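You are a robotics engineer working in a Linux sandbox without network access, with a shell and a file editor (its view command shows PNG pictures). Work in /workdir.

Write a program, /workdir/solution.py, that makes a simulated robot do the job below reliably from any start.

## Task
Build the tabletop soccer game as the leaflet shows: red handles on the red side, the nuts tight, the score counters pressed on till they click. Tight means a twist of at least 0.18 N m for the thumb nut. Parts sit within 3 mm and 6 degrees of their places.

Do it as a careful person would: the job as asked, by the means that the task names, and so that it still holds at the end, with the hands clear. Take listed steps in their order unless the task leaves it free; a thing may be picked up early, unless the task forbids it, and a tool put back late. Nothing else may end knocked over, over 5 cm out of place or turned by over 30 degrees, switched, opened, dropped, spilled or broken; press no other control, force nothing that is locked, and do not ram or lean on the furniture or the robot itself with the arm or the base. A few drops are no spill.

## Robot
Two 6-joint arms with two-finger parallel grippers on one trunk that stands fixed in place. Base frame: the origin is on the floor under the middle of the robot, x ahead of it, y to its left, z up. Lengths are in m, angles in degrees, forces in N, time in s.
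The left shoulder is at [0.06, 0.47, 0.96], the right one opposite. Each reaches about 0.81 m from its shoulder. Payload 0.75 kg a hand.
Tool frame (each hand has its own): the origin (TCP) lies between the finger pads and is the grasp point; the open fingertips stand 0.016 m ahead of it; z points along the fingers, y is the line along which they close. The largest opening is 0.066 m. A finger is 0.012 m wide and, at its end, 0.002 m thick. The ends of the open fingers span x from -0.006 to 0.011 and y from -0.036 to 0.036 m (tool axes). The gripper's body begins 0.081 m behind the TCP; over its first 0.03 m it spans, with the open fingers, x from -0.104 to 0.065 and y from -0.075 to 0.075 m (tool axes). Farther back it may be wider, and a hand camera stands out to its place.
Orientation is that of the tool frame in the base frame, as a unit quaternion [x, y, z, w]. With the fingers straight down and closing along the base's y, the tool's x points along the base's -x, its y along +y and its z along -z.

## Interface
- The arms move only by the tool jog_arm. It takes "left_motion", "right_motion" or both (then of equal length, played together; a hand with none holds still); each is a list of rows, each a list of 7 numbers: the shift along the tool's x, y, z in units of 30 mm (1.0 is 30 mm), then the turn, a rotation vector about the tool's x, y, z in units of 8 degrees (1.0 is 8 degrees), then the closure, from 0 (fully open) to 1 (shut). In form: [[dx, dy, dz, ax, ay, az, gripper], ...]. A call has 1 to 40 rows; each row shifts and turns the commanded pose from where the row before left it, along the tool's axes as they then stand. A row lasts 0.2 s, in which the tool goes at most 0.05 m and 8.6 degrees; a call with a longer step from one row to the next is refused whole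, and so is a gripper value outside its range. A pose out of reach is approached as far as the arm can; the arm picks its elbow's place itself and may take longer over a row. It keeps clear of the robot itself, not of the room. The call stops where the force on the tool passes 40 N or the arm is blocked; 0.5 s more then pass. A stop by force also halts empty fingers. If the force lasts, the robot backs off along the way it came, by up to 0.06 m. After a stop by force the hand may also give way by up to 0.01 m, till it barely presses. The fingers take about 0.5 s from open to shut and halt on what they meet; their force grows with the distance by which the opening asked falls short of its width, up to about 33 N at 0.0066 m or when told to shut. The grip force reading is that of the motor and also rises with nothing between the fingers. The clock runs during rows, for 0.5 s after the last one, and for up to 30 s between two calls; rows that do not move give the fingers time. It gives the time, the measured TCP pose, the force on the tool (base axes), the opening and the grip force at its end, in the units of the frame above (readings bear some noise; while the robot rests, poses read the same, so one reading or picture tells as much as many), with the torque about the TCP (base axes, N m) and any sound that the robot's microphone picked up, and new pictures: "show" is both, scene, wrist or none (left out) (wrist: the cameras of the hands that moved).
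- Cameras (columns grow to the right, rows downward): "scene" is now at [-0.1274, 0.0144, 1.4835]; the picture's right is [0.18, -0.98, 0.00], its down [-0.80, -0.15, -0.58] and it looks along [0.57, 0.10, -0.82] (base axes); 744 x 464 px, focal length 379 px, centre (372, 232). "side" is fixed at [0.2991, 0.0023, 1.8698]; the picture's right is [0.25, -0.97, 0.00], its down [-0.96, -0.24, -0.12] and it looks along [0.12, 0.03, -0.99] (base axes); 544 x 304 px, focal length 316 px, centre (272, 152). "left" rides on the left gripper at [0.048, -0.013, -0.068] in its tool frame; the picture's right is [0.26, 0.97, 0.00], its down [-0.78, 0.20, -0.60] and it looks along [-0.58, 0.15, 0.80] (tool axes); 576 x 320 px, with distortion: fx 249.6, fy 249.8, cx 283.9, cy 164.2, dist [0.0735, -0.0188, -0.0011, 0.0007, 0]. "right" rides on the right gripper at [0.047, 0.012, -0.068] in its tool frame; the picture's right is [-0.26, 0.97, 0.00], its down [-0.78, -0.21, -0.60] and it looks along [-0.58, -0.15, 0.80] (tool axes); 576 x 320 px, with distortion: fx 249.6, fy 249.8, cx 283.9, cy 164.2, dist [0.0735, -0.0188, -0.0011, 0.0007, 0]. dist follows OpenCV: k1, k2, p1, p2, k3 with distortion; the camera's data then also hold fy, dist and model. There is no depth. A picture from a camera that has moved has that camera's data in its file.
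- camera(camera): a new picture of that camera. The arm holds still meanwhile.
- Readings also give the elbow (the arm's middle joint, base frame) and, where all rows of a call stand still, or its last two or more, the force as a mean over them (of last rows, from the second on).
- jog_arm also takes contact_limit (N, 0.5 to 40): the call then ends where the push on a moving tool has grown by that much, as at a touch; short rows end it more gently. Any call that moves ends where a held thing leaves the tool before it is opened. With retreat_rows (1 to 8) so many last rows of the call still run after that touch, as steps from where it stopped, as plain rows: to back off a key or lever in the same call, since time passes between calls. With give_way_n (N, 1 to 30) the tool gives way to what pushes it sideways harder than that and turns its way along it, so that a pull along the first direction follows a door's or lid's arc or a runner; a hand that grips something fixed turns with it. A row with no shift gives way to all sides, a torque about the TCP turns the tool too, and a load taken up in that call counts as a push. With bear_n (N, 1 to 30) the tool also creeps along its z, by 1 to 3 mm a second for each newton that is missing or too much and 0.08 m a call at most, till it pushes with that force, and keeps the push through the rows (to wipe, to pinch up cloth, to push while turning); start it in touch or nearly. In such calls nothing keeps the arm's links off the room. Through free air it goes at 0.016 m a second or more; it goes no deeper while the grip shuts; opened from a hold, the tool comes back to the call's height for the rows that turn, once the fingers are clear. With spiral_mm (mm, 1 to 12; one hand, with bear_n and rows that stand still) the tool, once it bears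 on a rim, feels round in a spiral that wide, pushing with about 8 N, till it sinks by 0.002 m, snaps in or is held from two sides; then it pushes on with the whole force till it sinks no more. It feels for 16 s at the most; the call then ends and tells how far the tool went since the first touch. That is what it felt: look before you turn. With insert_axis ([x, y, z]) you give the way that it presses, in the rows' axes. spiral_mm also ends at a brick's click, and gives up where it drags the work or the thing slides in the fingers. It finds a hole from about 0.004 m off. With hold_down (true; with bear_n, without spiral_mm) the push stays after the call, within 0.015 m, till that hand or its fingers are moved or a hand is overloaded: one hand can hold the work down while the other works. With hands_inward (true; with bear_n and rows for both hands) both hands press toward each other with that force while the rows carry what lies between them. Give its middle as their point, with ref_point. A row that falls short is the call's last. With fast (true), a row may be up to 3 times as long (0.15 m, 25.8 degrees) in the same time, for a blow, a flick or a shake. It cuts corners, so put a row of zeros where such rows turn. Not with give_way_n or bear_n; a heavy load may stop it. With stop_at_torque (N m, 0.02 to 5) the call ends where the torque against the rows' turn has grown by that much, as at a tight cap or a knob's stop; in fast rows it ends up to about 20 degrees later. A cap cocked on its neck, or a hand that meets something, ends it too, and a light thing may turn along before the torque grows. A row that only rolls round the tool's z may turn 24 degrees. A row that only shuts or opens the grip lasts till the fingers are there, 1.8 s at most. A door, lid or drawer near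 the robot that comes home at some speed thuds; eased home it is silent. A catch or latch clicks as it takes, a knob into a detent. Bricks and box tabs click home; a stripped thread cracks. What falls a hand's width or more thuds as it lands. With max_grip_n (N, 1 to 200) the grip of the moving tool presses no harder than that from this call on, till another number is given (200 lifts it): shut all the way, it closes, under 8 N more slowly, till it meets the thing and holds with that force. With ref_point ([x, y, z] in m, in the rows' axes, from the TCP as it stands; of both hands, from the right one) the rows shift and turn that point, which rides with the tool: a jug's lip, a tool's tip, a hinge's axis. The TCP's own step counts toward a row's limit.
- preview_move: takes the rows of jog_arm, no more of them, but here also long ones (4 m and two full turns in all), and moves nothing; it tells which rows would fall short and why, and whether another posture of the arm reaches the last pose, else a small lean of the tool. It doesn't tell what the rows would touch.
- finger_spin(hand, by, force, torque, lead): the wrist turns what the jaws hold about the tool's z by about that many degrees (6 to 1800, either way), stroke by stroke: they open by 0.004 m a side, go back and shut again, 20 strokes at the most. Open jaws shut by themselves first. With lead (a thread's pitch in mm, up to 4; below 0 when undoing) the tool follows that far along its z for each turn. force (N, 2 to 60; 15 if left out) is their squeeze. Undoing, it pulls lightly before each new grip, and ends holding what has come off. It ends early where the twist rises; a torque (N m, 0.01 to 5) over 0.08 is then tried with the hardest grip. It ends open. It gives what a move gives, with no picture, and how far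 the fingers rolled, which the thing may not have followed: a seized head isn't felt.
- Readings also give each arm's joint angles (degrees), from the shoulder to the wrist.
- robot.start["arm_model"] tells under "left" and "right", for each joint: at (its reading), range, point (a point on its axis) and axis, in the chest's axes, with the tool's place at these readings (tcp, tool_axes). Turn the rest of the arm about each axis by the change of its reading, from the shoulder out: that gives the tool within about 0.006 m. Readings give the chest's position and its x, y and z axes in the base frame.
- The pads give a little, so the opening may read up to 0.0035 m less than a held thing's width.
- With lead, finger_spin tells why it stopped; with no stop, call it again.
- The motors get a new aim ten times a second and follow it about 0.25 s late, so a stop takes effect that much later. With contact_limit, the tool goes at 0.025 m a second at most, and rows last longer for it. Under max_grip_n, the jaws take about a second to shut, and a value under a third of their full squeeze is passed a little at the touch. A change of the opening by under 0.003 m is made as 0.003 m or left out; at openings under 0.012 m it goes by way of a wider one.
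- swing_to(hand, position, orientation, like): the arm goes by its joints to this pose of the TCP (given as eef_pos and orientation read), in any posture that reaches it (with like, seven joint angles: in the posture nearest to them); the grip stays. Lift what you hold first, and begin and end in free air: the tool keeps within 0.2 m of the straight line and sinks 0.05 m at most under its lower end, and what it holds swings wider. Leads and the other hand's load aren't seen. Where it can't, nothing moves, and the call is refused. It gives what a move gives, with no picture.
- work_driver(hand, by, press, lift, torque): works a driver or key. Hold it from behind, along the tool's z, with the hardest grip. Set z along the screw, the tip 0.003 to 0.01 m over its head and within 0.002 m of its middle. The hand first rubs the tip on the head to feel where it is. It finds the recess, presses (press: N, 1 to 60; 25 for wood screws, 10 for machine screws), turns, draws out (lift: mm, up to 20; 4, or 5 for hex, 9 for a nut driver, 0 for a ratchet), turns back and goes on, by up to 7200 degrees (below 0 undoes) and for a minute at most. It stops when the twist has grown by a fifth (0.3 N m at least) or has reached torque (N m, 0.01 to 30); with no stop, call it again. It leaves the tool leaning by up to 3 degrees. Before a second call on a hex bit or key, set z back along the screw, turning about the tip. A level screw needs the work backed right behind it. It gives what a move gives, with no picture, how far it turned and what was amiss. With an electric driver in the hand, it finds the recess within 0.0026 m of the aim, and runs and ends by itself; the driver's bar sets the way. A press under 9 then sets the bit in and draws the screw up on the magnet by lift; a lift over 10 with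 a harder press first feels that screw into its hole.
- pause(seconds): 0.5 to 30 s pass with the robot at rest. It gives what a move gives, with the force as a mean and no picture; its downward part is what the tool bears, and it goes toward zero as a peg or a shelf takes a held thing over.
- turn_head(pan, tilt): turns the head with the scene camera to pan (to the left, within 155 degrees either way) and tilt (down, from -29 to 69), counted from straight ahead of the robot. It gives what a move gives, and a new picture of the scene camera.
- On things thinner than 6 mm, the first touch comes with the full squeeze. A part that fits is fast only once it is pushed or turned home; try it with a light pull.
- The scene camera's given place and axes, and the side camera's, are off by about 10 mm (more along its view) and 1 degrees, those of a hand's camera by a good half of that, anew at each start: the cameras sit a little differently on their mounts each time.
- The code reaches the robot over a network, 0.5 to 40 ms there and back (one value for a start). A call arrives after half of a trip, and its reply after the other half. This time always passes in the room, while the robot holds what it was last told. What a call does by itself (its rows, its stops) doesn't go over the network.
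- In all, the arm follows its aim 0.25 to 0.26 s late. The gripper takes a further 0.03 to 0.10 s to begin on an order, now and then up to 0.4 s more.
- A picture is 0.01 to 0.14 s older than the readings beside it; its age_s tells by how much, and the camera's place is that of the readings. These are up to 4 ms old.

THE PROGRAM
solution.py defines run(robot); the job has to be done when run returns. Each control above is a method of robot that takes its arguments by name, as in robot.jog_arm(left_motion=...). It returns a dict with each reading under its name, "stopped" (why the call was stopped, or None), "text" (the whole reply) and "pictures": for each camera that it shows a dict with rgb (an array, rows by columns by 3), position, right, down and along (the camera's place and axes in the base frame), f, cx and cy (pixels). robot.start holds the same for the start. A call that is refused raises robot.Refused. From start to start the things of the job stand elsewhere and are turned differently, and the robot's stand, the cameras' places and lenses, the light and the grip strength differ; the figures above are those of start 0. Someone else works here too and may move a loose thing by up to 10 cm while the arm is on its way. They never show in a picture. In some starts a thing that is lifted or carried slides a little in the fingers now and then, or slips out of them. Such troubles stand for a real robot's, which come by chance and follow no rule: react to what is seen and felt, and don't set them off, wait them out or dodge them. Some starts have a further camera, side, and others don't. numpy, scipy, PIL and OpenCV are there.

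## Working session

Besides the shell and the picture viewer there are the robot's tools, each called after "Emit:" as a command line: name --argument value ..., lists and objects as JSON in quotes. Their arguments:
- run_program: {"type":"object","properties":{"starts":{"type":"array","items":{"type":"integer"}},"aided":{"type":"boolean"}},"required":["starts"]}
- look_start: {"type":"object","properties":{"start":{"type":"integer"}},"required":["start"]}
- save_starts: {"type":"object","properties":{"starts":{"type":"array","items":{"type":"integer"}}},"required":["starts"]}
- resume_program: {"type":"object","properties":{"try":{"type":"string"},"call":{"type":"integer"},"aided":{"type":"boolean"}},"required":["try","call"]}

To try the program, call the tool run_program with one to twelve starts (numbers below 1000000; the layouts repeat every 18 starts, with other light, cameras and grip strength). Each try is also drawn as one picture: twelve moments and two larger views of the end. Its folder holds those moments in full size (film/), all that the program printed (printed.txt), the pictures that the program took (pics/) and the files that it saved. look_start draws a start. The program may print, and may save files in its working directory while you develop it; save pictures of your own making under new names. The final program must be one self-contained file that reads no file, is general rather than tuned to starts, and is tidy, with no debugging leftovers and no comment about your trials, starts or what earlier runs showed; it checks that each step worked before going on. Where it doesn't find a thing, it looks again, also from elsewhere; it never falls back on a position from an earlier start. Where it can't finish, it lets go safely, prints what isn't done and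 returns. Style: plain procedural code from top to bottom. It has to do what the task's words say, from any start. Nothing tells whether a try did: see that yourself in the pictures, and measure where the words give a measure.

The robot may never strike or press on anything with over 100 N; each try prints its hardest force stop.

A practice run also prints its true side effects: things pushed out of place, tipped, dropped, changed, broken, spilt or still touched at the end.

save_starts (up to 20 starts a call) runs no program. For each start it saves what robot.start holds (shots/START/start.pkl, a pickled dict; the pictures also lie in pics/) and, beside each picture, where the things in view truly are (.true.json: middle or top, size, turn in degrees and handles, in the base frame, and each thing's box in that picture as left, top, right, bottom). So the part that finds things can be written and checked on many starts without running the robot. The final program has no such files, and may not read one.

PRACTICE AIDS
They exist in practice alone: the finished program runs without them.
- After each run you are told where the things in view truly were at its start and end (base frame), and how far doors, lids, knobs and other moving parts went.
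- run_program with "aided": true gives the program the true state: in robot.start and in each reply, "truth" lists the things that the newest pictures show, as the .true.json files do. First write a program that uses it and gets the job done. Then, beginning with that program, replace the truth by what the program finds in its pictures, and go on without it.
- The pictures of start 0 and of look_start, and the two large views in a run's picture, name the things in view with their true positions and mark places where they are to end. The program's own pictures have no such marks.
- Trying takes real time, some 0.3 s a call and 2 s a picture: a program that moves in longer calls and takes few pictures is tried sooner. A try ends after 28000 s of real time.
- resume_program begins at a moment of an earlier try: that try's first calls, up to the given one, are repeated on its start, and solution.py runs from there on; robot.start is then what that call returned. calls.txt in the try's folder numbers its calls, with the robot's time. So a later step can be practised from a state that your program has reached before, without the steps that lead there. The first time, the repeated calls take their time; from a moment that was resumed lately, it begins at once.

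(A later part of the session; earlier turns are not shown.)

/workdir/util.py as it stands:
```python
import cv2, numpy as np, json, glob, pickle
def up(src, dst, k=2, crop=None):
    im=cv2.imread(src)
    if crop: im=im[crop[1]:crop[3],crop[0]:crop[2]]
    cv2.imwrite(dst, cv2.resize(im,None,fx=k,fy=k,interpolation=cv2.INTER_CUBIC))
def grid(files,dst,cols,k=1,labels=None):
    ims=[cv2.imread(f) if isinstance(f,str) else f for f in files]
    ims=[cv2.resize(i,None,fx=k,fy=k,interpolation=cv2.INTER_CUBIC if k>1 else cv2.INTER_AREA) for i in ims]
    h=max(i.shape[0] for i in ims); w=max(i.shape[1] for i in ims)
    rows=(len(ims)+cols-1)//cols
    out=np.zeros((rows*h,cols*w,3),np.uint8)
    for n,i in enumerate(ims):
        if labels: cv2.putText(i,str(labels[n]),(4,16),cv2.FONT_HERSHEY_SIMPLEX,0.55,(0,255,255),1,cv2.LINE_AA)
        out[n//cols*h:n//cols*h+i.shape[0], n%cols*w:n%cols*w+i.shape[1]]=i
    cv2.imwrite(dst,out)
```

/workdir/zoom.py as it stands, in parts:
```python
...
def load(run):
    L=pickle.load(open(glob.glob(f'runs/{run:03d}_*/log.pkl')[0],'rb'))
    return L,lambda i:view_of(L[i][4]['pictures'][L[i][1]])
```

```bash
cd /workdir && cat src/h_planning.py src/i_handling.py probe2.py m_x.py main.py
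```

```text
# ---------------------------------------------------------------- ways to hold the parts, and where they belong

X, Y, Z = np.eye(3)
HOP_COST = 2.5


def fan(centre, closing, approach, leans, width, depth, extra=0.0):
    """Grasps (tool pose, width, cost) that close through `centre`, leaning about that line, with the tips `depth` mm past it."""
    frame = pose(np.array(centre) * MM, np.c_[np.cross(closing, approach), closing, approach])
    tools = frame @ turn("y", np.array(leans))[:, None] @ turn("z", np.array([0, 180])) @ shift(-2.5 * MM, 0, (depth - 16) * MM)
    return [(G, width * MM, extra) for G in tools.reshape(-1, 4, 4)]


def grasps_of(thing):
    kind, some, every = thing["kind"], range(-50, 51, 10), range(0, 360, 10)
    if kind == "goal":
        grasps = fan((19, 0, 60), X, -Z, some, 38, 9)
        for s in (1, -1):
            grasps += fan((19, s * 33, 45), X, -s * Y, some, 38, 7, 0.5) + fan((19, s * 33, 12), X, Z, some, 38, 5, 1)
            grasps += fan((6, s * 35.5, 25), Y, X, some, 9, 6, 1)
    elif kind == "rod":
        middle = 0 if "striker" in thing["name"] else -29
        grasps = [g for R in turn("y", np.arange(-105, 106, 15))[:, :3, :3] for lean in range(-30, 31, 10)
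                  for g in fan((0, middle - lean / 5, 0), R @ X, R @ -Z, [lean], 8, 4)]
    elif kind == "rail":
        grasps = [g for x in (0, 25, 50, 75) for g in fan((x, 0, 6), Y, -Z, some, 20, 3, (x / 60) ** 2)]
        grasps += fan((0, 3, 6), Z, -Y, some, 12, 3)
    elif kind == "nut":
        grasps = fan((0, 0, 9.5), Y, -Z, every, 27, 5) + fan((0, 0, 9.5), Y, -Z, every, 27, 1.5, 0.7)
    else:
        grasps = fan((0, 0, 12), Y, -Z, every, 60, 3.5, 0.7) + fan((0, 0, 7), X, -Z, some, 16, 4)
    return [np.array(column) for column in zip(*grasps)]


def symmetries_of(thing):
    """The poses that leave the part looking the same."""
    turns = turn("z", np.arange(0, 360, dict(nut=15, rail=180, counter=180).get(thing["kind"], 360)))
    return np.vstack([turns, turns @ shift(z=12 * MM) @ turn("x", 180)]) if thing["kind"] == "rail" else turns


def seats_of(thing):
    """Where the leaflet puts such a part, in the box's frame."""
    kind, red = thing["kind"], thing["name"].startswith("red")
    if kind == "rail":
        return [shift(0, y, 66.4 * MM) for y in STUDS[:2, 1]]
    if kind == "nut":
        return [shift(x, y, 78.4 * MM) for x, y, _ in STUDS]
    if kind == "rod":
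        return [turn("z", 0 if red else 180) @ shift((32 if "striker" in thing["name"] else -95) * MM, 0, 54.5 * MM)]
    goal = turn("z", 180 if red else 0) @ shift(125 * MM, 0, 8 * MM)
    return [goal if kind == "goal" else goal @ shift(19 * MM, 0, 64 * MM)]


# ---------------------------------------------------------------- choosing a hand, a grasp and a place to set down

def awkwardness(hand, tools, width, maps):
    """For each tool pose the arm's strain, the hand's lean and the nearness of things; infinite where it can't be had."""
    steep, cant = -tools[:, 2, 2], np.abs(tools[:, 2, 1])
    cost = np.full(len(tools), np.inf)
    k = (steep > 0.4) & (cant < 0.75)
    cost[k] = strain(hand, tools[k]) + 2 * (1 - steep[k]) + (cant[k] / 0.45) ** 2
    k = np.isfinite(cost)
    cost[k] += np.interp(gap(maps[2], tools[k], BODY_POINTS), [-0.005, 0.003, 0.015], [100, 2, 0])
    k = cost < 20
    fingers = fingers_at(min(width + 0.008, OPEN))
    cost[k] += np.interp(gap(maps[0], tools[k], fingers), [-0.012, -0.003, 0.001], [12, 4, 0])
    cost[k] += ramp(gap(maps[1], tools[k], fingers), 0, -0.003)
    return np.where(cost < 20, cost, np.inf)


def grasp_costs(hand, thing, poses, maps):
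    """For each pose of the part and each grasp: the cost, and the part's equivalent pose at which it is least."""
    grasps, widths, _ = grasps_of(thing)
    variants = poses[:, None] @ symmetries_of(thing)
    cost = np.zeros(variants.shape[:2] + widths.shape)
    for width in np.unique(widths):
        for first in range(0, len(poses), 10):
            tools = variants[first:first + 10, :, None] @ grasps[widths == width]
            cost[first:first + 10, :, widths == width] = awkwardness(hand, tools.reshape(-1, 4, 4), width, maps).reshape(tools.shape[:3])
    return cost.min(1), cost.argmin(1), variants


def rest_places(thing, maps):
    """Level spots with room for the part: the poses to let go at, the poses it then comes to rest in, and their costs."""
    kind, box, level = thing["kind"], THINGS["box"]["T"], np.eye(4)
    turns = dict(goal=[level, turn("x", 86), turn("x", -86)], rod=[turn("y", 90), turn("y", -90)], rail=[level],
                 nut=[level, turn("y", 90)], counter=[level, turn("y", 90)])[kind]
    spots = apply(box, np.mgrid[-20:21, -20:21, :1].reshape(3, -1).T * 0.027) * [1, 1, 0]
    spots = spots[(np.abs(spots[:, 0] - STATE["front"] - 0.19) < 0.16) & (np.abs(spots[:, 1] - box[1, 3]) < 0.4)]
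    lowest = -widened(-heights_of(others(thing)), 2)
    yaws = turn("z", yaw_of(box) + np.arange(0, 30 if kind == "nut" else 360, 30))
    places = []
    for rank, rest in enumerate(resting(thing["model"], turns)):
        rest = shift(*-apply(rest, thing["middle"])[:2]) @ rest
        size = np.abs(apply(rest, thing["corners"])).max(0) * [1, 1, 0]
        footprint = np.mgrid[-1:1:(size[0] // 0.006 + 2) * 1j, -1:1:(size[1] // 0.006 + 2) * 1j, :1].reshape(3, -1).T * size
        frames = (pose(spots)[:, None] @ yaws).reshape(-1, 4, 4)
        top = -gap(maps[1], frames, footprint)
        good = top - lowest[cells_of(apply(frames, 0.4 * footprint))].min(1) < 2 * MM
        good &= apply(frames, footprint)[..., 0].min(1) > STATE["front"] + 0.01
        good &= (top < TABLE + 9 * MM) | ((np.abs(top - TABLE - 78.4 * MM) < MM) & (kind in ("nut", "counter")) & (rank == 0))
        frames, top = frames[good], top[good]
        cost = 0.5 * (top - lowest[cells_of(apply(frames, footprint))].min(1) > 3 * MM) + 0.5 * (rank > 0)
        appeal = np.abs(frames[:, 1, 3]) + frames[:, 0, 3] - 2 * top + np.random.default_rng(0).exponential(0.15, len(top))
        for k in np.argsort(appeal)[:(25 if kind == "nut" else 90) // (1 + (rank > 0))]:
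            T = raised(frames[k], top[k]) @ rest
            places.append((T, T, cost[k]))
            if kind == "rail":
                places.append((raised(T, 9 * MM) @ turn("x", 45), T, cost[k] + 1))
    return places


def plan_hop(thing, seats):
    """The first hop on the easiest way to one of the seats: its cost to the end, hand, grasp, and the part's pose before and after."""
    maps, (grasps, widths, extra) = obstacles(thing), grasps_of(thing)
    places = [(THINGS["box"]["T"] @ seat, None, 0.0) for seat in seats]
    for with_rests in (False, True):
        if with_rests:
            places += rest_places(thing, maps)
        ends = np.array([place[0] for place in places])
        setting = {hand: grasp_costs(hand, thing, ends, maps) for hand in HANDS}
        first = {hand: grasp_costs(hand, thing, thing["T"][None], maps) for hand in HANDS}
        after = [next((j for j, other in enumerate(places) if other[0] is place[1]), 0) for place in places]
        to_go = np.where(np.arange(len(places)) < len(seats), 0, np.inf)
        for _ in range(4):
            onward = {hand: setting[hand][0] + to_go[:, None] + extra for hand in HANDS}
            again = np.min([(setting[hand][0] + onward[hand].min(0)).min(1) for hand in HANDS], 0)[after]
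            to_go[len(seats):] = (again + HOP_COST + [place[2] for place in places])[len(seats):]
        total = {hand: first[hand][0][0] + onward[hand] for hand in HANDS}
        hand = min(HANDS, key=lambda hand: total[hand].min())
        k, g = np.unravel_index(total[hand].argmin(), total[hand].shape)
        if total[hand][k, g] < HOP_COST + 0.5:
            break
    (_, spin_before, before), (_, spin_after, later) = first[hand], setting[hand]
    return dict(cost=total[hand][k, g], hand=hand, grasp=grasps[g], width=widths[g], before=before[0, spin_before[0, g]],
                after=later[k, spin_after[k, g]], seat=seats[k] if k < len(seats) else None)


# ---------------------------------------------------------------- picking up and setting down

def measure(view, thing, T, spread, hiding):
    """The thing's pose near T by a close picture, how well it fits, and the share of its edges that are met."""
    found, fit = search(view, thing["model"], T, spread, hiding)
    found, met, _ = refine([view], thing["model"], found, spread, hiding, expected=T)
    return found, fit, met


def look_for(hand, thing):
    """Takes a close look at where the thing was last seen. True if it is there."""
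    size = length(thing["corners"] - thing["middle"]).max()
    set_opening(hand, OPEN)
    tools, cost = viewpoints(hand, middle_of(thing), sample_points(thing), 0.14 + 0.6 * size + np.array([0, 0.04, 0.08]), [thing])
    travel(hand, tools[cost.argmin()])
    view, hiding = wrist_view(hand), blockers(others(thing))
    starts = [thing["T"], find(view, thing, apply(thing["T"], thing["anchor"]), 0.03)[0]]
    results = [measure(view, thing, T, doubt(thing, T, mm), hiding) for T, mm in zip(starts, (6, 2)) if T is not None]
    T, fit, met = max(results, key=lambda result: result[1] + result[2])
    print("look", thing["name"], [(round(f, 2), round(m, 2)) for _, f, m in results], nudge_between(thing["T"], T).round(1), show(T))  # DEV
    keep(view, "look " + thing["name"], [(thing, T)])  # DEV
    thing["T"] = T
    return fit > LEAST_FIT[thing["kind"]]


def headroom(tool, width, least):
    """The tool's pose raised till the fingers are clear of everything."""
    clearance = gap(obstacles()[1], tool[None], fingers_at(width))[0]
    return raised(tool, max(least, 0.008 - clearance))


def finger_room(thing, tool, width):
    """The opening at which the fingers pass the part and its neighbours best."""
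    heights = obstacles(thing)[1]
    openings = np.minimum(width + np.array([0.02, 0.016, 0.012, 0.008]), OPEN)
    return max(openings, key=lambda opened: min(round(gap(heights, tool[None], fingers_at(opened))[0], 3), 0))


def pick(thing, hop):
    """Takes hold of the part and lifts it. True if it came along."""
    hand, grasp, width = hop["hand"], hop["grasp"], hop["width"]
    set_opening(hand, OPEN)
    travel(hand, headroom(hop["before"] @ grasp, OPEN, 0.025))
    view = wrist_view(hand)
    T, fit, met = measure(view, thing, hop["before"], doubt(thing, hop["before"], 2), blockers(others(thing)))
    print("hover", thing["name"], round(fit, 2), round(met, 2), nudge_between(hop["before"], T).round(1))  # DEV
    keep(view, "hover " + thing["name"], [(thing, T)])  # DEV
    thing["T"], tool = T, T @ grasp
    opened = finger_room(thing, tool, width)
    set_opening(hand, opened)
    settle(hand, headroom(tool, opened, 0.012), 1)
    glide(hand, tool, 4 * MM, free=False)
    print("  down", nudge_between(tool, tool_pose(hand)).round(1))  # DEV
    ARMS[hand]["grip"] = inverse(tool_pose(hand)) @ T
    ARMS[hand]["grip"][1, 3] = inverse(grasp)[1, 3]
    set_opening(hand, 0)
    print("  shut", opening(hand), STATE["reply"][hand + "_ft_force"])  # DEV
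    ARMS[hand]["holds"], thing["T"] = thing, None
    glide(hand, raised(tool_pose(hand), 0.025), 6 * MM)
    return abs(opening(hand) - width + 0.001) < 0.004


def look_in_hand(hand, view):
    """Measures how the part sits between the fingers."""
    arm, thing = ARMS[hand], ARMS[hand]["holds"]
    expected = view["tool"] @ arm["grip"]
    T, fit, met = measure(view, thing, expected, doubt(thing, expected, 2), ())
    print("  in hand", round(fit, 2), round(met, 2), nudge_between(arm["grip"], inverse(view["tool"]) @ T).round(1))  # DEV
    arm["grip"] = inverse(view["tool"]) @ T
    return fit


def let_go(hand, T):
    """Opens the fingers a little, so that the part stays at T, and draws them up."""
    arm, thing = ARMS[hand], ARMS[hand]["holds"]
    relax(hand)
    opened = finger_room(thing, tool_pose(hand), opening(hand))
    set_opening(hand, opened)
    arm["holds"], thing["T"] = None, T
    glide(hand, headroom(tool_pose(hand), opened, 0.02), 6 * MM)


def set_down(hand, T):
    """Sets the part down at a resting place."""
    arm = ARMS[hand]
    travel(hand, raised(T @ inverse(arm["grip"]), 0.015))
    view = wrist_view(hand)
    look_in_hand(hand, view)
    keep(view, "rest " + arm["holds"]["name"], [(arm["holds"], view["tool"] @ arm["grip"])])  # DEV
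    settle(hand, raised(T @ inverse(arm["grip"]), 5 * MM), 1)
    left = feel(hand, (T @ inverse(arm["grip"]))[2, 3] - 4 * MM, give=2, step=1.5)
    print("  set down", round(left, 1))  # DEV
    let_go(hand, T)


# ---------------------------------------------------------------- fitting parts

ENTRY = dict(goal=58.4 * MM, rod=16 * MM, rail=22.1 * MM, nut=10.1 * MM, counter=7 * MM)


def past_part(hand, view):
    """The view with a blank where the held part is."""
    arm, mask = ARMS[hand], np.zeros(view["hidden"].shape, np.uint8)
    for corners in arm["holds"]["model"]["corners"]:
        shade(view, mask, apply(inverse(arm["mount"]) @ arm["grip"], corners), 1)
    return dict(view, hidden=view["hidden"] | (cv2.dilate(mask, np.ones((7, 7))) > 0), layers={0: view["layers"][0]})


def line_up(hand, T):
    """Holds the part just over its seat T, by pictures that show both. Gives the seat's pose as seen."""
    arm, thing = ARMS[hand], ARMS[hand]["holds"]
    base = THINGS[thing["name"].replace("counter", "goal") if thing["kind"] == "counter" else "box"]
    seat, height, hiding = inverse(base["T"]) @ T, ENTRY[thing["kind"]], blockers(fixtures(base))
    spread, views, B = np.diag([2, 2, 1.5, 0.3, 0.3, 0.6]), [], base["T"]
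    for above in (0.05, 0.015):
        (glide if views else travel)(hand, raised(T @ inverse(arm["grip"]), height + above))
        view = wrist_view(hand)
        look_in_hand(hand, view)
        views.append(past_part(hand, view))
        B, fit = search(views[0], base["model"], base["T"], spread, hiding)
        B, met, _ = refine(views, base["model"], B, spread, hiding, expected=base["T"])
        print("  base", round(fit, 2), round(met, 2), nudge_between(T, B @ seat).round(1))  # DEV
        keep(view, "line " + thing["name"], [(thing, view["tool"] @ arm["grip"]), (base, B)])  # DEV
        T = B @ seat
    settle(hand, raised(T @ inverse(arm["grip"]), height + 0.004), 0.8)
    print("  lined up", nudge_between(raised(T, height + 0.004), held_pose(hand)).round(1))  # DEV
    return T


def bear(hand, force, rows=3, **options):
    """Presses straight down with so many N."""
    still = [[0, 0, 0, 0, 0, 0, ARMS[hand]["closure"]]] * rows
    reply = call("jog_arm", **{hand + "_motion": still}, bear_n=force, insert_axis=list(-tool_pose(hand)[2, :3]), **options)
    lose_aim(hand)
    return reply


def height_over(hand, T):
    """How far (mm) the held part is above the pose T."""
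    return (tool_pose(hand) - T @ inverse(ARMS[hand]["grip"]))[2, 3] / MM


def enter(hand, T, depth):
    """Lowers the part `depth` mm into its seat. Where it stands up on the rim, it is tried again beside the spots that failed."""
    arm, kind = ARMS[hand], ARMS[hand]["holds"]["kind"]
    play = dict(goal=(0.5, 1), rod=(2, 9)).get(kind, (0.8, 0.8))
    spots = np.mgrid[-4:4.1:0.25, -4:4.1:0.25, :1].reshape(3, -1).T
    hope = np.exp(-length(spots) / 0.8)
    for attempt in range(12):
        twist = (0, 0, 0.4, -0.4)[attempt % 4] * (kind == "rail")
        rim = raised(T @ pose(spots[hope.argmax()] * MM) @ turn("z", twist), ENTRY[kind]) @ inverse(arm["grip"])
        settle(hand, raised(rim, 3 * MM), 0.6)
        left = feel(hand, rim[2, 3] - (depth + 2) * MM, step=1.5)
        landed = (inverse(T) @ held_pose(hand))[:3, 3] / MM
        print("  try", spots[hope.argmax()][:2], "landed", landed.round(1), "left", round(left, 1), nudge_between(T, held_pose(hand))[3:].round(1))  # DEV
        if left < 2:
            return True
        hope *= 1 - 0.9 * np.exp(-0.5 * np.square((spots - landed)[:, :2] / play).sum(1))
        relax(hand)
        glide(hand, raised(tool_pose(hand), 3 * MM))
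    return False


# ======== development harness
import pickle,os,time,glob,traceback
np.set_printoptions(precision=2,suppress=True,linewidth=200)
class Spy:
    def __init__(s,robot): s.r=robot; s.start=robot.start; s.Refused=robot.Refused; s.n=0; s.truth={}
    def __getattr__(s,name):
        def f(**k):
            r=getattr(s.r,name)(**k); s.n+=1
            e=extra(r)
            if name not in('jog_arm','camera','swing_to','turn_head') or r.get('stopped') or any(w in ' '.join(e).lower() for w in ('sound','heard','click','thud','spiral','left the','short')) or 'bear_n' in k:
                print('   [%d %s]'%(s.n,name),r.get('stopped'),e)
            return r
        return f
def extra(r): return [l for l in r['text'].split('\n') if l and not l.startswith(('left','right','chest','head','clock','It is shown'))]
def strip(): return {n:{k:t[k] for k in t if k in('T','fitted','done','hint')} for n,t in THINGS.items()}
def checkpoint(tag):
    n=STATE['robot'].n
    pickle.dump(({h:dict(a,holds=a['holds'] and a['holds']['name']) for h,a in ARMS.items()},{k:v for k,v in STATE.items() if k not in('robot','reply')},strip(),n),open('ck_%s.pkl'%tag,'wb'))
    print('== checkpoint',tag,'call',n,'clock',STATE['reply'].get('clock'),'cpu %.0f'%time.process_time())
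def restore(robot,path):
    a,s,t,n=pickle.load(open(path,'rb')); list_things(); STATE.clear(); STATE.update(s,robot=robot,reply=robot.start); robot.n=n
    for k in t: THINGS[k].update(t[k])
    for h in a: ARMS[h]=dict(a[h],holds=a[h]['holds'] and THINGS[a[h]['holds']])
KEEP=[0]
def keep(view,tag,items=()):
    KEEP[0]+=1
    pickle.dump((dict(view,layers={},rgb=view['rgb'].astype(np.uint8)),[(t['name'],T) for t,T in items],strip()),open('view_%03d_%s.pkl'%(KEEP[0],tag.replace(' ','_')),'wb'))
def show(T): return '(%.1f %.1f %.1f yaw %.1f tilt %.1f)'%(*T[:3,3]*1000,yaw_of(T),np.degrees(np.arccos(np.clip(T[2,2],-1,1))))
def used_seats(): return [inverse(THINGS['box']['T'])@t['T'] for t in others() if t['fitted']]
def free_seats(t): return [s for s in seats_of(t) if not any(length(middle_of(t,THINGS['box']['T']@s)-middle_of(o))<.01 for o in others() if o['fitted'] and o['kind']==t['kind'])]
def tiltof(T): return round(np.degrees(np.arccos(min(1,-T[2,2]))))
def bring(t,hand=None):
    """pick and relay until the part hangs over its seat"""
    for hop in range(4):
        hand=hand or min(HANDS,key=lambda h:length(middle_of(t)-shoulder(h)))
        park(other_hand(hand)); look_for(hand,t)
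        p=plan_hop(t,free_seats(t)); hand=p['hand']
        print('plan',t['name'],hand,round(p['cost'],1),tiltof(p['before']@p['grasp']),tiltof(p['after']@p['grasp']),show(p['after']),p['seat'] is not None)
        park(other_hand(hand))
        assert pick(t,p)
        if p['seat'] is not None: return hand,line_up(hand,p['after'])
        set_down(hand,p['after']); hand=other_hand(hand)
def movebox():
    box=THINGS['box']
    for k in range(3):
        way,holds=plan_drag()
        drag_box(way,holds)
        v=scene_view(); T,s,met=measure(v,box,box['T'],doubt(box,box['T'],6),()); print('want',show(way[-1]),'seen',show(T),s,met)
        box['T']=levelled(T)
        if len(holds['left'])==len(way): break
def insert(t,hand,T):
    z=(T@inverse(ARMS[hand]['grip']))[2,3]
    if not enter(hand,T,dict(goal=5,rod=8,rail=15)[t['kind']]): return False
    left=feel(hand,z-.004,step=4,give=3); print('down',round(left,1),nudge_between(T,held_pose(hand)),STATE['reply'][hand+'_ft_force'])
    let_go(hand,T); t['fitted']=True
    return True
def run(robot):
    robot=Spy(robot)
    restore(robot,'/workdir/runs/016_start14/ck_box.pkl')
    for n in ('blue goal','red goal','red keeper rod','blue keeper rod','red striker rod','blue striker rod'):
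        t=THINGS[n]; hand,T=bring(t)
        if not insert(t,hand,T): return
        checkpoint(n.replace(' ','_'))
    t=THINGS['rail 1']; hand,T=bring(t); checkpoint('over_rail')
    insert(t,hand,T)
def run(robot):
    robot=Spy(robot)
    wake(robot); list_things()
    STATE['front']=.4
    for h in HANDS: park(h)
    call('turn_head',pan=5,tilt=50)
    v=scene_view(); find_table(v); box=THINGS['box']; box['T'],s=find(v,box); print(show(box['T']),s)
    _a=adjust
    def adj(*a):
        m=_a(*a); STATE['m']=m; return m
    globals()['adjust']=adj
    print(calibrate(),STATE['m'],show(box['T']))
    for h in HANDS: print(ARMS[h]['offsets'],nudge_between(ARMS[h]['given mount'],ARMS[h]['mount']),ARMS[h]['white'])
    correct_head_camera(v); find_table(v); survey(v)
    for t in THINGS.values(): print(t['name'],None if t['T'] is None else middle_of(t)*1000,end='; ')
    checkpoint('cal')
```

```bash
cd /workdir && cat runs/021_start14/printed.txt | cut -c1-220; ls runs/021_start14; cat vv.py dev.py
```

```text
look blue goal [(np.float32(0.88), np.float64(0.8)), (np.float32(0.85), np.float64(0.84))] [ 5.1  0.1 -8.9  0.7  0.2 -0.9] (430.1 -204.8 745.6 yaw -80.3 tilt 0.3)
plan blue goal right 0.0 0 0 (332.1 -36.7 748.0 yaw -91.0 tilt 0.0) True
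hover blue goal 0.82 0.88 [ 0.5  0.4 -0.2 -0.   0.2  0.1]
  down [ 1.1  0.6 -0.2  0.  -0.1 -0.1]
  shut 0.0371 [-0.6, -1.4, -0.1]
  in hand 0.82 0.83 [-0.3 -1.5  0.2  1.3 -0.1  0.1]
  base 0.81 1.0 [ 1.2  0.4 -0.3  0.  -0.  -0.2]
  in hand 0.83 0.85 [-0.  0. -0. -0. -0.  0.]
  base 0.81 0.99 [-0.1  0.1  0.   0.  -0.  -0. ]
  lined up [-0.6  0.8  0.1  0.1  0.  -0.1]
    feel -1.9/2 -2.0/5 -0.6/6 0.7/8 1.9/10 2.7/11 drift [ 0.4 -0.6]
  try [0. 0.] landed [-1.6  1.6 57. ] left 5.5 [ 0.2 -0.1 -0.5]
    feel -0.4/1 0.2/2 0.5/2 1.4/6 2.7/6 drift [-0.3 -0.2]
  try [0. 0.] landed [-2.  -0.6 57.1] left 5.5 [ 0.6 -0.3  0.2]
    feel 1.6/2 1.6/2 1.2/3 1.3/3 2.0/7 3.3/10 drift [0.4 0.7]
  try [0. 0.] landed [-1.   0.2 56.2] left 4.8 [ 0.2  0.2 -0.3]
    feel 1.2/1 0.3/1 1.0/3 1.3/2 1.5/3 0.8/6 2.1/8 3.2/9 drift [ 0.8 -0.4]
  try [0. 0.] landed [-0.9  1.2 56.1] left 4.6 [ 0.2 -0.1 -0.5]
    feel -0.6/1 -2.4/1 -2.1/2 -0.9/4 0.5/6 1.8/6 2.9/7 drift [ 0.2 -0.4]
  try [0. 0.] landed [-0.6  0.1 55.7] left 4.3 [-0.   0.   0.1]
    feel 1.5/2 0.7/2 0.9/2 0.9/1 1.3/6 2.7/6 drift [0.4 0.5]
  try [0.25 0.  ] landed [-0.2  0.  55.5] left 4.1 [-0.   0.   0.2]
    feel 0.8/2 0.3/2 0.7/1 0.9/2 0.6/3 1.0/6 2.2/6 3.5/13 drift [0.7 1.1]
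  try [0.75 0.  ] landed [-0.7  0.9 55. ] left 3.5 [ 0.3  0.  -0. ]
    feel -0.1/2 1.0/3 0.3/2 0.9/2 0.9/8 2.3/6 3.6/6 drift [0.7 0.5]
  try [0.75 0.  ] landed [-0.2  0.3 55.1] left 3.6 [ 0.3 -0.1  0.1]
    feel -1.8/1 -0.9/2 -0.6/2 -0.4/3 0.7/6 1.9/6 3.2/6 drift [-0.4 -1. ]
  try [0.75 0.  ] landed [ 2.5 -0.8 54.5] left 3.2 [-0.3  0.3  0.1]
    feel -0.8/2 -1.8/3 -2.3/6 -1.0/7 0.3/6 1.8/6 2.9/8 drift [0.5 0.2]
  try [0.75 0.  ] landed [-0.2  0.8 54.4] left 2.9 [ 0.3 -0.4  0.1]
    feel -1.9/1 -1.5/2 -0.6/2 -0.7/2 -0.2/2 1.0/6 2.5/8 drift [ 0.4 -0. ]
  try [1. 0.] landed [ 0.  -0.  53.9] left 2.5 [-0.   0.2 -0. ]
    feel -1.3/1 -2.2/1 -1.4/1 -0.9/2 -0.7/6 0.6/6 1.9/7 drift [ 0.3 -0.1]
  try [1. 0.] landed [ 0.2  1.  53.3] left 1.9 [0.1 0.2 0.1]
    feel 3.6/7 drift [0.4 0.3]
down 57.1 [ 1.47  0.15 53.15  0.2   0.04  0.2 ] [3.0, 0.8, 7.4]
== checkpoint blue_goal call 254 clock 392.1 cpu 4
look red goal [(np.float32(0.84), np.float64(0.85)), (np.float32(0.87), np.float64(0.85))] [ 5.8 -0.9 -5.  -1.8 -2.4  0.9] (555.7 -224.1 744.7 yaw 162.6 tilt 0.1)
plan red goal right 2.5 0 0 (305.5 -11.2 748.2 yaw 89.0 tilt 0.0) False
hover red goal 0.74 0.67 [-1.3  1.  -1.5 -0.   0.8 -0.3]
  down [ 1.4  0.7 -1.1  0.  -0.1  0.1]
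  shut 0.0366 [-2.7, -1.0, 0.4]
  in hand 0.78 0.74 [ 0.6 -0.2 -1.8 -0.3 -0.1  0.1]
    feel 0.2/2 0.9/1 1.4/2 0.9/2 1.2/2 1.6/3 2.5/6 drift [0.4 0.2]
  set down 3.9
look red goal [(np.float32(0.8), np.float64(0.88)), (np.float32(0.8), np.float64(0.88))] [ 1.4  2.1  0.9 -0.5  0.5  0.2] (306.9 -9.1 749.1 yaw 89.1 tilt 0.7)
plan red goal left 0.0 1 0 (336.6 213.3 748.0 yaw 89.0 tilt 0.0) True
hover red goal 0.77 0.65 [-0.1  0.3 -0.2  0.6  0.3 -0.3]
  down [-0.1 -0.9  0.9 -0.1  0.2  0. ]
  shut 0.0371 [-3.0, 6.0, -0.4]
  in hand 0.66 0.56 [-0.6  1.2 -1.2 -1.1  1.6 -1.9]
  base 0.81 0.92 [ 1.1 -0.2  0.8  0.   0.3 -0.2]
  in hand 0.67 0.59 [-2.1 -0.5  2.2  1.   0.6  0.9]
  base 0.81 0.92 [-0.1  0.1  0.1  0.  -0.   0. ]
  lined up [-0.7 -1.  -0.2  0.  -0.   0.1]
    feel 0.0/1 -0.3/2 0.9/4 2.1/6 3.0/9 drift [ 1.4 -0.8]
  try [0. 0.] landed [-1.1 -1.8 57.4] left 5.9 [-0.3 -0.3  0.1]
    feel -0.2/2 -0.1/3 1.2/6 2.4/8 3.7/9 drift [ 0.4 -0.1]
  try [0. 0.] landed [-0.8 -0.8 57.7] left 6.2 [-0.2 -0.2 -0.1]
    feel 0.3/2 -0.4/0 -0.3/2 0.7/2 1.2/4 1.5/4 1.5/5 drift [-1.3 -0.2]
  try [0. 0.] landed [ 0.1  2.3 52.9] left 1.5 [ 0.   0.4 -0.1]
    feel 1.0/3 1.4/4 1.4/4 1.4/4 1.8/3 1.3/5 2.5/6 3.7/13 drift [-1.3 -0.9]
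down 3.7 [-3.34 -0.74 -0.26  0.06  0.43  0.11] [-3.7, 1.9, 12.6]
== checkpoint red_goal call 351 clock 534.7 cpu 10
look red keeper rod [(np.float32(0.53), np.float64(0.73)), (np.float32(0.5), np.float64(0.73))] [-2.  -2.5  1.5  5.3 -1.2  0.6] (432.1 372.2 796.3 yaw -98.8 tilt 11.6)
plan red keeper rod left 0.2 12 0 (336.0 183.3 794.5 yaw -91.0 tilt 0.0) True
hover red keeper rod 0.62 0.64 [-0.3 -0.2  0.7 -1.6  0.6 -0.1]
  down [-1.2  1.2 -0.6  0.1 -0.   0.2]
  shut 0.0067 [-2.0, 1.6, -0.3]
  in hand 0.72 0.79 [-0.2  0.1  0.1  0.3 -0.1 -0.2]
  base 0.83 0.98 [ 1.6 -0.4  0.5 -0.2  0.1 -0.3]
  in hand 0.68 0.77 [ 0.1  0.1 -0.2  0.7  0.  -0.2]
  base 0.83 0.93 [ 0.  -0.2  0.2  0.1  0.1  0.1]
  lined up [ 0.5 -0.2  0.1 -0.1 -0.2 -0. ]
    feel 0.3/1 0.3/2 0.4/3 0.4/2 0.6/2 0.2/2 0.3/3 0.1/1 drift [-0.2  0.2]
  try [0. 0.] landed [ 0.4 -0.3  6.2] left 0.1 [-0.1 -0.2  0. ]
    feel 1.0/2 1.3/10 4.2/15 drift [ 0.4 -0. ]
down 4.2 [ 0.08 -0.46  0.37 -0.27 -0.38  0.05] [0.4, 2.0, 14.8]
== checkpoint red_keeper_rod call 387 clock 591.1 cpu 12
look blue keeper rod [(np.float32(0.67), np.float64(0.78)), (np.float32(0.66), np.float64(0.77))] [ 0.   0.2 -2.5 -8.3  1.8  0.2] (441.0 426.7 795.7 yaw -98.8 tilt 10.9)
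plan blue keeper rod left 0.3 15 10 (332.6 -6.7 794.5 yaw 89.0 tilt 0.0) True
hover blue keeper rod 0.62 0.59 [-0.6  0.7  0.8  0.7 -0.  -0.4]
  down [-0.   0.4  0.4  0.2 -0.   0. ]
  shut 0.0067 [-4.4, 0.0, -0.4]
  in hand 0.66 0.81 [-0.1  0.2 -1.   1.  -0.1 -0.3]
  base 0.76 0.94 [ 1.3  2.4  0.7  0.1  0.5 -0.4]
  in hand 0.59 0.76 [-0.1 -0.1  0.2 -0.3 -0.1  0.2]
  base 0.76 0.91 [-0.  -0.1  0.4 -0.1 -0.   0. ]
  lined up [-0.6  0.4 -0.3  0.3  0.1  0. ]
    feel 1.1/1 1.0/1 1.7/2 2.2/2 2.1/2 0.5/0 drift [ 0.3 -0.6]
  try [0. 0.] landed [-0.9  0.5  6.6] left 0.5 [0.1 0.2 0.2]
    feel 0.8/2 2.0/4 4.9/7 drift [ 0.3 -0.4]
down 4.9 [-0.17 -1.17  0.98  0.07  0.19  0.09] [-2.6, 6.2, 7.2]
== checkpoint blue_keeper_rod call 423 clock 651.4 cpu 15
look red striker rod [(np.float32(0.57), np.float64(0.71)), (np.float32(0.58), np.float64(0.71))] [ 1.1 -1.7 -1.2  5.4 -2.1 -0.5] (424.0 319.3 795.9 yaw -98.8 tilt 0.3)
plan red striker rod left 0.0 0 0 (333.7 56.3 794.5 yaw -91.0 tilt 0.0) True
hover red striker rod 0.56 0.67 [-0.5  0.2  1.4 -0.7  0.6  0.1]
  down [ 1.6  0.3 -0.2  0.  -0.3  0. ]
  shut 0.0067 [-1.0, 0.4, 0.6]
  in hand 0.59 0.61 [ 0.3 -0.  -0.9 -0.4 -0.3 -0.4]
  base 0.79 0.88 [ 1.   2.2  1.  -0.1  0.3 -0.3]
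  in hand 0.6 0.61 [ 0.1 -0.1 -0.8 -0.4  0.  -0.2]
  base 0.79 0.88 [ 0.2  0.  -0.   0.   0.1  0. ]
  lined up [-0.7 -0.2  1.   0.1  0.1 -0. ]
    feel -0.7/2 -0.7/2 0.2/1 0.6/2 0.6/1 0.3/2 0.4/2 -0.2/2 drift [-0.  0.]
  try [0. 0.] landed [-0.1  0.3  5.8] left -0.2 [-0.  -0.1  0.1]
    feel 1.1/1 2.7/9 6.0/13 drift [ 0.5 -0.8]
down 6.0 [ 0.93 -0.75  1.94 -0.22 -0.35  0.17] [-1.9, 3.8, 13.3]
== checkpoint red_striker_rod call 464 clock 714.6 cpu 17
look blue striker rod [(np.float32(0.53), np.float64(0.77)), (np.float32(0.53), np.float64(0.78))] [-8.3 -7.   9.4  1.9  0.   0.7] (448.7 479.9 795.8 yaw -98.8 tilt 0.6)
plan blue striker rod left 0.0 1 0 (334.9 120.3 794.5 yaw 89.0 tilt 0.0) True
hover blue striker rod 0.61 0.69 [-0.8 -0.1  1.6 -0.9  0.1  0.1]
  down [-0.2 -0.2 -0.6  0.1  0.1  0. ]
  shut 0.0067 [0.1, -0.5, 0.9]
  in hand 0.6 0.5 [-0.3  0.1  0.2  0.2 -0.8  0. ]
  base 0.69 0.84 [ 1.7  2.1  1.  -0.   0.3 -0.4]
  in hand 0.57 0.55 [ 0.   0.   0.3  0.1  0.  -0.2]
  base 0.69 0.85 [-0.  -0.1 -0.1  0.  -0.  -0. ]
  lined up [ 0.9 -0.5  0.5 -0.1 -0.  -0.1]
    feel 0.3/1 0.4/2 0.0/1 0.9/3 1.0/2 0.6/2 0.5/2 0.7/2 drift [ 0.4 -0.9]
  try [0. 0.] landed [-1.  -0.7  6.7] left 0.7 [ 0.2 -0.1  0.1]
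    feel 0.3/2 0.4/3 3.7/14 drift [0.6 0.2]
down 3.7 [ 1.34 -0.82 -0.34  0.3  -0.19 -0.01] [-3.1, 4.9, 13.6]
== checkpoint blue_striker_rod call 503 clock 778.0 cpu 20
look rail 1 [(np.float32(0.67), np.float64(0.87)), (np.float32(0.65), np.float64(0.77))] [ 5.7  6.   4.7 26.6  2.4  0.6] (443.2 -350.5 759.0 yaw 1.2 tilt 5.1)
plan rail 1 right 0.1 7 10 (253.5 89.7 806.4 yaw 89.0 tilt 0.0) True
hover rail 1 0.74 0.9 [ 0.6  1.6 -2.8  0.1 -1.9 -1. ]
  down [ 0.  -0.4  0.1  0.   0.1  0.2]
  shut 0.019 [0.9, 0.4, -0.4]
  in hand 0.73 0.81 [-0.2  0.7  1.  -3.1 -0.7  0.6]
  base 0.45 0.55 [ 0.4  2.8 -0.6 -0.1 -0.2 -0.3]
  in hand 0.7 0.89 [-0.1 -0.9  1.   3.8 -0.4 -0.7]
  base 0.45 0.54 [-0.1  0.1 -0.3 -0.  -0.1 -0.1]
  lined up [-0.5  0.6 -1.6  0.1 -0.2  0.2]
== checkpoint over_rail call 526 clock 831.2 cpu 22
    feel 0.0/-0 0.3/2 1.5/2 1.3/2 1.9/11 3.4/12 drift [0.2 0.5]
  try [0. 0.] landed [ 0.3  0.7 21.6] left 16.5 [-0.  0.  0.]
    feel -0.3/2 0.3/3 1.3/9 2.7/10 drift [-0.1 -0.7]
  try [ 0.   -0.25] landed [-0.6 -0.4 21.7] left 16.6 [-0.2 -0.1  0. ]
    feel -0.3/1 -1.0/2 -0.3/4 1.1/9 2.4/11 3.7/14 drift [0.4 0.5]
  try [ 0.5 -0.5] landed [ 1.5 -1.  21.5] left 16.4 [0.3 0.2 0.4]
    feel 0.4/11 1.8/10 3.3/12 drift [0.1 1. ]
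  try [0. 0.] landed [ 1.  -0.9 21.7] left 16.6 [ 0.3 -0.2 -0.5]
    feel -2.4/1 -1.0/3 0.4/9 1.9/10 3.4/13 drift [0.5 0.8]
  try [0. 0.] landed [ 1.6 -1.7 21.5] left 16.4 [ 0.4 -0.3 -0.1]
    feel -1.9/3 -0.5/1 0.7/3 2.1/6 3.5/6 drift [ 0.1 -0.1]
  try [0. 0.] landed [ 0.1 -0.3 21.4] left 16.3 [0.1 0.  0.1]
    feel -1.0/1 0.3/2 1.0/2 2.3/5 3.6/11 drift [-0.3 -0.2]
  try [-1.  1.] landed [-1.6  1.2 21.6] left 16.5 [-0.2  0.2  0.4]
    feel -1.7/-1 -0.4/0 0.6/9 2.0/7 3.0/3 drift [0.7 0.5]
  try [1.5 1. ] landed [ 2.   0.5 21. ] left 15.9 [-0.  -0.2 -0.3]
    feel 0.5/1 1.7/2 0.4/2 1.6/2 2.5/3 drift [-0.3  0.9]
  try [0.   1.75] landed [ 0.5  2.4 22. ] left 16.9 [-0.1 -0.2 -0.1]
    feel 0.8/1 1.2/0 1.5/2 2.9/3 drift [-0.2 -0. ]
  try [-1.  -1.5] landed [-0.8 -0.7 22.1] left 17.0 [-0.1  0.1  0.4]
    feel 0.9/1 1.9/2 3.3/7 drift [-0.3 -0.6]
  try [-0.5   1.25] landed [-1.   1.8 21.3] left 16.2 [-0.2  0.2  0.4]
    feel -0.0/1 1.2/1 0.8/2 1.0/2 2.1/3 3.6/7 drift [0.1 0.3]
  try [-0.5 -2. ] landed [-0.6 -2.4 21.6] left 16.5 [-0.   0.1 -0.5]
calls.txt
ck_blue_goal.pkl
ck_blue_keeper_rod.pkl
ck_blue_striker_rod.pkl
ck_over_rail.pkl
ck_red_goal.pkl
ck_red_keeper_rod.pkl
ck_red_striker_rod.pkl
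film
film.png
pics
printed.txt
solution.py
view_001_look_blue_goal.pkl
view_002_hover_blue_goal.pkl
view_003_line_blue_goal.pkl
view_004_line_blue_goal.pkl
view_005_look_red_goal.pkl
view_006_hover_red_goal.pkl
view_007_rest_red_goal.pkl
view_008_look_red_goal.pkl
view_009_hover_red_goal.pkl
view_010_line_red_goal.pkl
view_011_line_red_goal.pkl
view_012_look_red_keeper_rod.pkl
view_013_hover_red_keeper_rod.pkl
view_014_line_red_keeper_rod.pkl
view_015_line_red_keeper_rod.pkl
view_016_look_blue_keeper_rod.pkl
view_017_hover_blue_keeper_rod.pkl
view_018_line_blue_keeper_rod.pkl
view_019_line_blue_keeper_rod.pkl
view_020_look_red_striker_rod.pkl
view_021_hover_red_striker_rod.pkl
view_022_line_red_striker_rod.pkl
view_023_line_red_striker_rod.pkl
view_024_look_blue_striker_rod.pkl
view_025_hover_blue_striker_rod.pkl
view_026_line_blue_striker_rod.pkl
view_027_line_blue_striker_rod.pkl
view_028_look_rail_1.pkl
view_029_hover_rail_1.pkl
view_030_line_rail_1.pkl
view_031_line_rail_1.pkl
from dev import *
list_things()
fs=[f for a in sys.argv[2:] for f in sorted(glob.glob('runs/%s*/view_%s*.pkl'%(sys.argv[1],a if not a.isdigit() else '%03d'%int(a))))]
ims=[]
for f in fs:
    v,items,st=pickle.load(open(f,'rb')); v['rgb']=v['rgb'].astype(np.float32)
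    its=[(THINGS[n]['model'],T) for n,T in items]
    im=draw(v,its,2,gamma=.75,blockers=its+[(THINGS[n]['model'],t['T']) for n,t in st.items() if t['fitted'] and n not in dict(items)]); im=fitto(im,int(os.environ.get('W',640)),1000)
    cv2.putText(im,os.path.basename(f)[5:-4],(5,18),0,.6,(0,255,0),2); ims.append(im)
grid(ims,'v/v.png',min(len(ims),int(os.environ.get('C',2))))
import glob,pickle,sys,time,os
from util import up,grid
for _f in sorted(glob.glob('/workdir/src/*.py')): exec(compile(open(_f).read(),_f,'exec'))
np.set_printoptions(precision=2,suppress=True,linewidth=200)
if 'TABLE' not in globals(): TABLE=.74
def loadrun(run):
    L=pickle.load(open(glob.glob(f'/workdir/runs/{run:03d}_*/log.pkl')[0],'rb'))
    return L,lambda i:view_of(L[i][4]['pictures'][L[i][1]])
def draw(v,items,k=3,flip=True,crop=None,gamma=1,blockers=()):
    im=cv2.resize((255*(v['rgb'][:,:,::-1]/255)**gamma).astype(np.uint8),None,fx=k,fy=k,interpolation=cv2.INTER_CUBIC)
    eye=inverse(v['T']); allp=[]
    for m,T in items:
        p,n,_,_=outline(v,m,eye@T,[(a,eye@b) for a,b in blockers],4000)
        uv=project(v,apply(eye@T,p)); allp.append(uv)
        for p in (uv+.5)*k-.5: cv2.circle(im,tuple(int(x*16) for x in p),10,(255,0,255),-1,cv2.LINE_AA,4)
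    if crop=='auto':
        uv=np.vstack(allp); a=np.maximum(uv.min(0)-15,0).astype(int); b=(uv.max(0)+15).astype(int)
        im=im[int(a[1]*k):int(b[1]*k),int(a[0]*k):int(b[0]*k)]; crop=None
    if flip: im=im[::-1,::-1].copy()
    if crop: im=im[int(crop[1]*k):int(crop[3]*k),int(crop[0]*k):int(crop[2]*k)].copy()
    return im.copy()
def fitto(im,w,h):
    s=min(w/im.shape[1],h/im.shape[0]); return cv2.resize(im,None,fx=s,fy=s,interpolation=cv2.INTER_AREA if s<1 else cv2.INTER_CUBIC)
def readpose(r,h): return pose(r[h+'_eef_pos'],Rotation.from_quat(r[h+'_orientation']).as_matrix())
def jointsof(r,h): return np.array(r[h+'_joint angles'])[[0,1,3,4,5,6]]*([1]*6 if h=='right' else [-1,1,1,-1,1,-1])
def wedge(w,s,back=-55):
    k=(16-back)/36
    return np.array([[-5,0,16],[5,0,16],[-5,1.53,16],[5,1.53,16]]+[[x,y,back] for x in (-5-12.4*k,5+7.5*k) for y in (3.45*k,1.53+15.77*k)])*[1,s,1]+[0,s*w*500,0]
def hidefingers(v,G,w,grow=5):
    m=np.zeros(v['hidden'].shape,np.uint8)
    for s in (1,-1):
        cv2.fillConvexPoly(m,cv2.convexHull(project(v,apply(inverse(G),wedge(w,s)*MM)).round().astype(np.int32)),1)
    v['hidden']=v['hidden']|(cv2.dilate(m,np.ones((grow,grow)))>0)
def world(i):
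    s,t=pickle.load(open('/workdir/cache/w%d.pkl'%i,'rb')); list_things(); STATE.clear(); STATE.update(s)
    for n in t: THINGS[n]['T']=t[n]
    a=pickle.load(open('/workdir/runs/012_start0/ck_cal.pkl','rb'))[0]
    for h in HANDS: ARMS[h]=a[h]
def topview(k=1):
    H=heights_of(others()); im=cv2.applyColorMap((ramp(H,TABLE,TABLE+.09)**.6*255).astype(np.uint8),cv2.COLORMAP_VIRIDIS)
    im[cells_of(np.array([STATE['front'],0]))[0]]=255
    return im
def topfinish(im): return im[40:330,130:770][::-1,::-1].copy()
def toppoly(im,pts,c): i,j=cells_of(pts); cv2.polylines(im,[np.c_[j,i].astype(np.int32)],True,c,1)
```

```bash
cd /workdir && W=760 C=2 python3 vv.py 021 4 11 30 31
```

```text
(no output)
```

View /workdir/v/v.png

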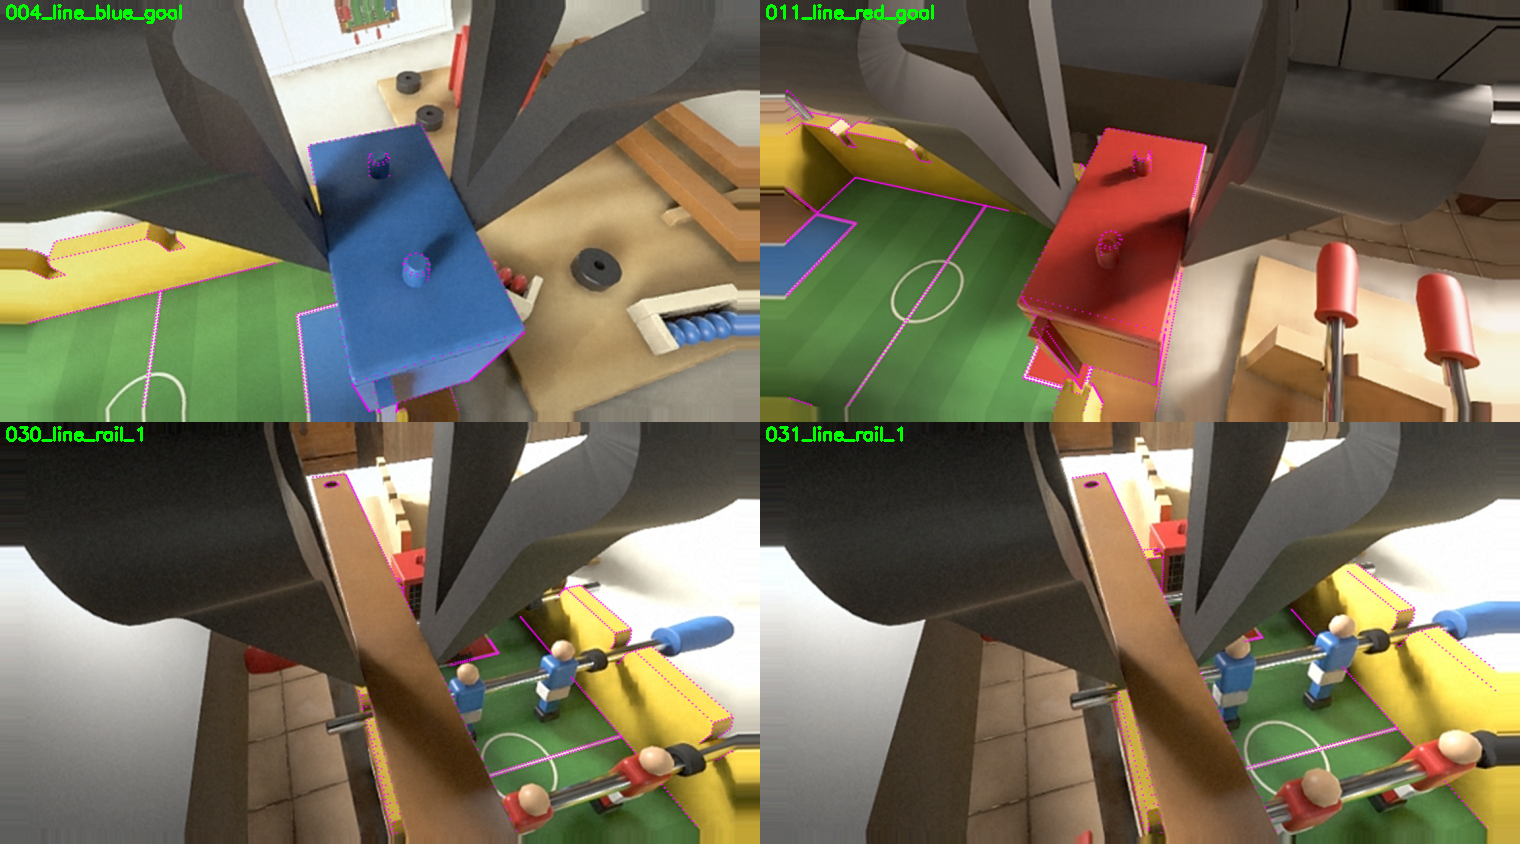

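```bash
cd /workdir && ls shots/14/pics; python3 -c "
import json
d=json.load(open('shots/14/pics/000_scene.true.json'))
print(type(d))
for t in (d if isinstance(d,list) else d.get('things',d)): print(t)
" | cut -c1-330 | head -30
```

```text
000_left.json
000_left.png
000_left.true.json
000_right.json
000_right.png
000_right.true.json
000_scene.json
000_scene.png
000_scene.true.json
000_side.json
000_side.png
000_side.true.json
<class 'dict'>
{'name': 'soccer game box', 'centre': [0.445, 0.08, 0.784], 'size': [0.334, 0.174, 0.089], 'yaw': -90.0, 'tilt': 0, 'foot_top_z': [0.74, 0.829], 'box': [285, 147, 404, 215]}
{'name': 'red keeper rod', 'centre': [0.413, 0.375, 0.787], 'size': [0.021, 0.265, 0.062], 'yaw': -99.0, 'tilt': 11, 'foot_top_z': [0.755, 0.82], 'box': [214, 151, 256, 227]}
{'name': 'blue striker rod', 'centre': [0.43, 0.48, 0.787], 'size': [0.021, 0.265, 0.062], 'yaw': -99.0, 'tilt': 0, 'foot_top_z': [0.756, 0.818], 'box': [174, 146, 221, 221]}
{'name': 'red striker rod', 'centre': [0.404, 0.32, 0.787], 'size': [0.021, 0.265, 0.062], 'yaw': -99.0, 'tilt': 0, 'foot_top_z': [0.756, 0.818], 'box': [234, 153, 273, 230]}
{'name': 'blue keeper rod', 'centre': [0.421, 0.426, 0.787], 'size': [0.021, 0.265, 0.062], 'yaw': -99.0, 'tilt': 11, 'foot_top_z': [0.755, 0.82], 'box': [193, 148, 238, 224]}
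{'name': 'red goal', 'centre': [0.533, -0.221, 0.783], 'size': [0.038, 0.08, 0.071], 'yaw': -18.0, 'tilt': 0, 'foot_top_z': [0.748, 0.819], 'box': [432, 145, 463, 172]}
{'name': 'top rail', 'centre': [0.435, -0.298, 0.762], 'size': [0.278, 0.02, 0.012], 'yaw': 0.0, 'tilt': 0, 'foot_top_z': [0.756, 0.768], 'box': [465, 153, 489, 231]}
{'name': 'blue goal', 'centre': [0.429, -0.226, 0.783], 'size': [0.038, 0.08, 0.071], 'yaw': 99.0, 'tilt': 0, 'foot_top_z': [0.748, 0.819], 'box': [441, 169, 466, 205]}
{'name': 'top rail', 'centre': [0.435, -0.352, 0.762], 'size': [0.278, 0.02, 0.012], 'yaw': 0.0, 'tilt': 0, 'foot_top_z': [0.756, 0.768], 'box': [482, 153, 509, 232]}
{'name': 'red score counter', 'centre': [0.351, -0.126, 0.756], 'size': [0.016, 0.06, 0.028], 'yaw': 101.0, 'tilt': 90, 'foot_top_z': [0.748, 0.764], 'box': [407, 203, 430, 225]}
{'name': 'thumb nut', 'centre': [0.57, -0.147, 0.755], 'size': [0.027, 0.027, 0.015], 'yaw': -90.0, 'tilt': 0, 'foot_top_z': [0.748, 0.763], 'box': [415, 151, 424, 160]}
{'name': 'thumb nut', 'centre': [0.51, -0.147, 0.755], 'size': [0.027, 0.027, 0.015], 'yaw': -90.0, 'tilt': 0, 'foot_top_z': [0.748, 0.763], 'box': [417, 166, 426, 175]}
{'name': 'blue score counter', 'centre': [0.291, -0.231, 0.756], 'size': [0.016, 0.06, 0.028], 'yaw': -7.0, 'tilt': 90, 'foot_top_z': [0.748, 0.764], 'box': [447, 226, 471, 240]}
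{'name': 'thumb nut', 'centre': [0.61, -0.303, 0.749], 'size': [0.027, 0.027, 0.015], 'yaw': -121.0, 'tilt': 14, 'foot_top_z': [0.737, 0.761], 'box': [463, 145, 472, 152]}
{'name': 'thumb nut', 'centre': [0.335, -0.195, 0.755], 'size': [0.027, 0.027, 0.015], 'yaw': -98.0, 'tilt': 0, 'foot_top_z': [0.748, 0.763], 'box': [439, 214, 449, 224]}
{'name': 'soccer parts board', 'centre': [0.435, -0.25, 0.748], 'size': [0.26, 0.33, 0.016], 'yaw': -90.0, 'tilt': 0, 'foot_top_z': [0.74, 0.756], 'box': [410, 151, 515, 243]}
```

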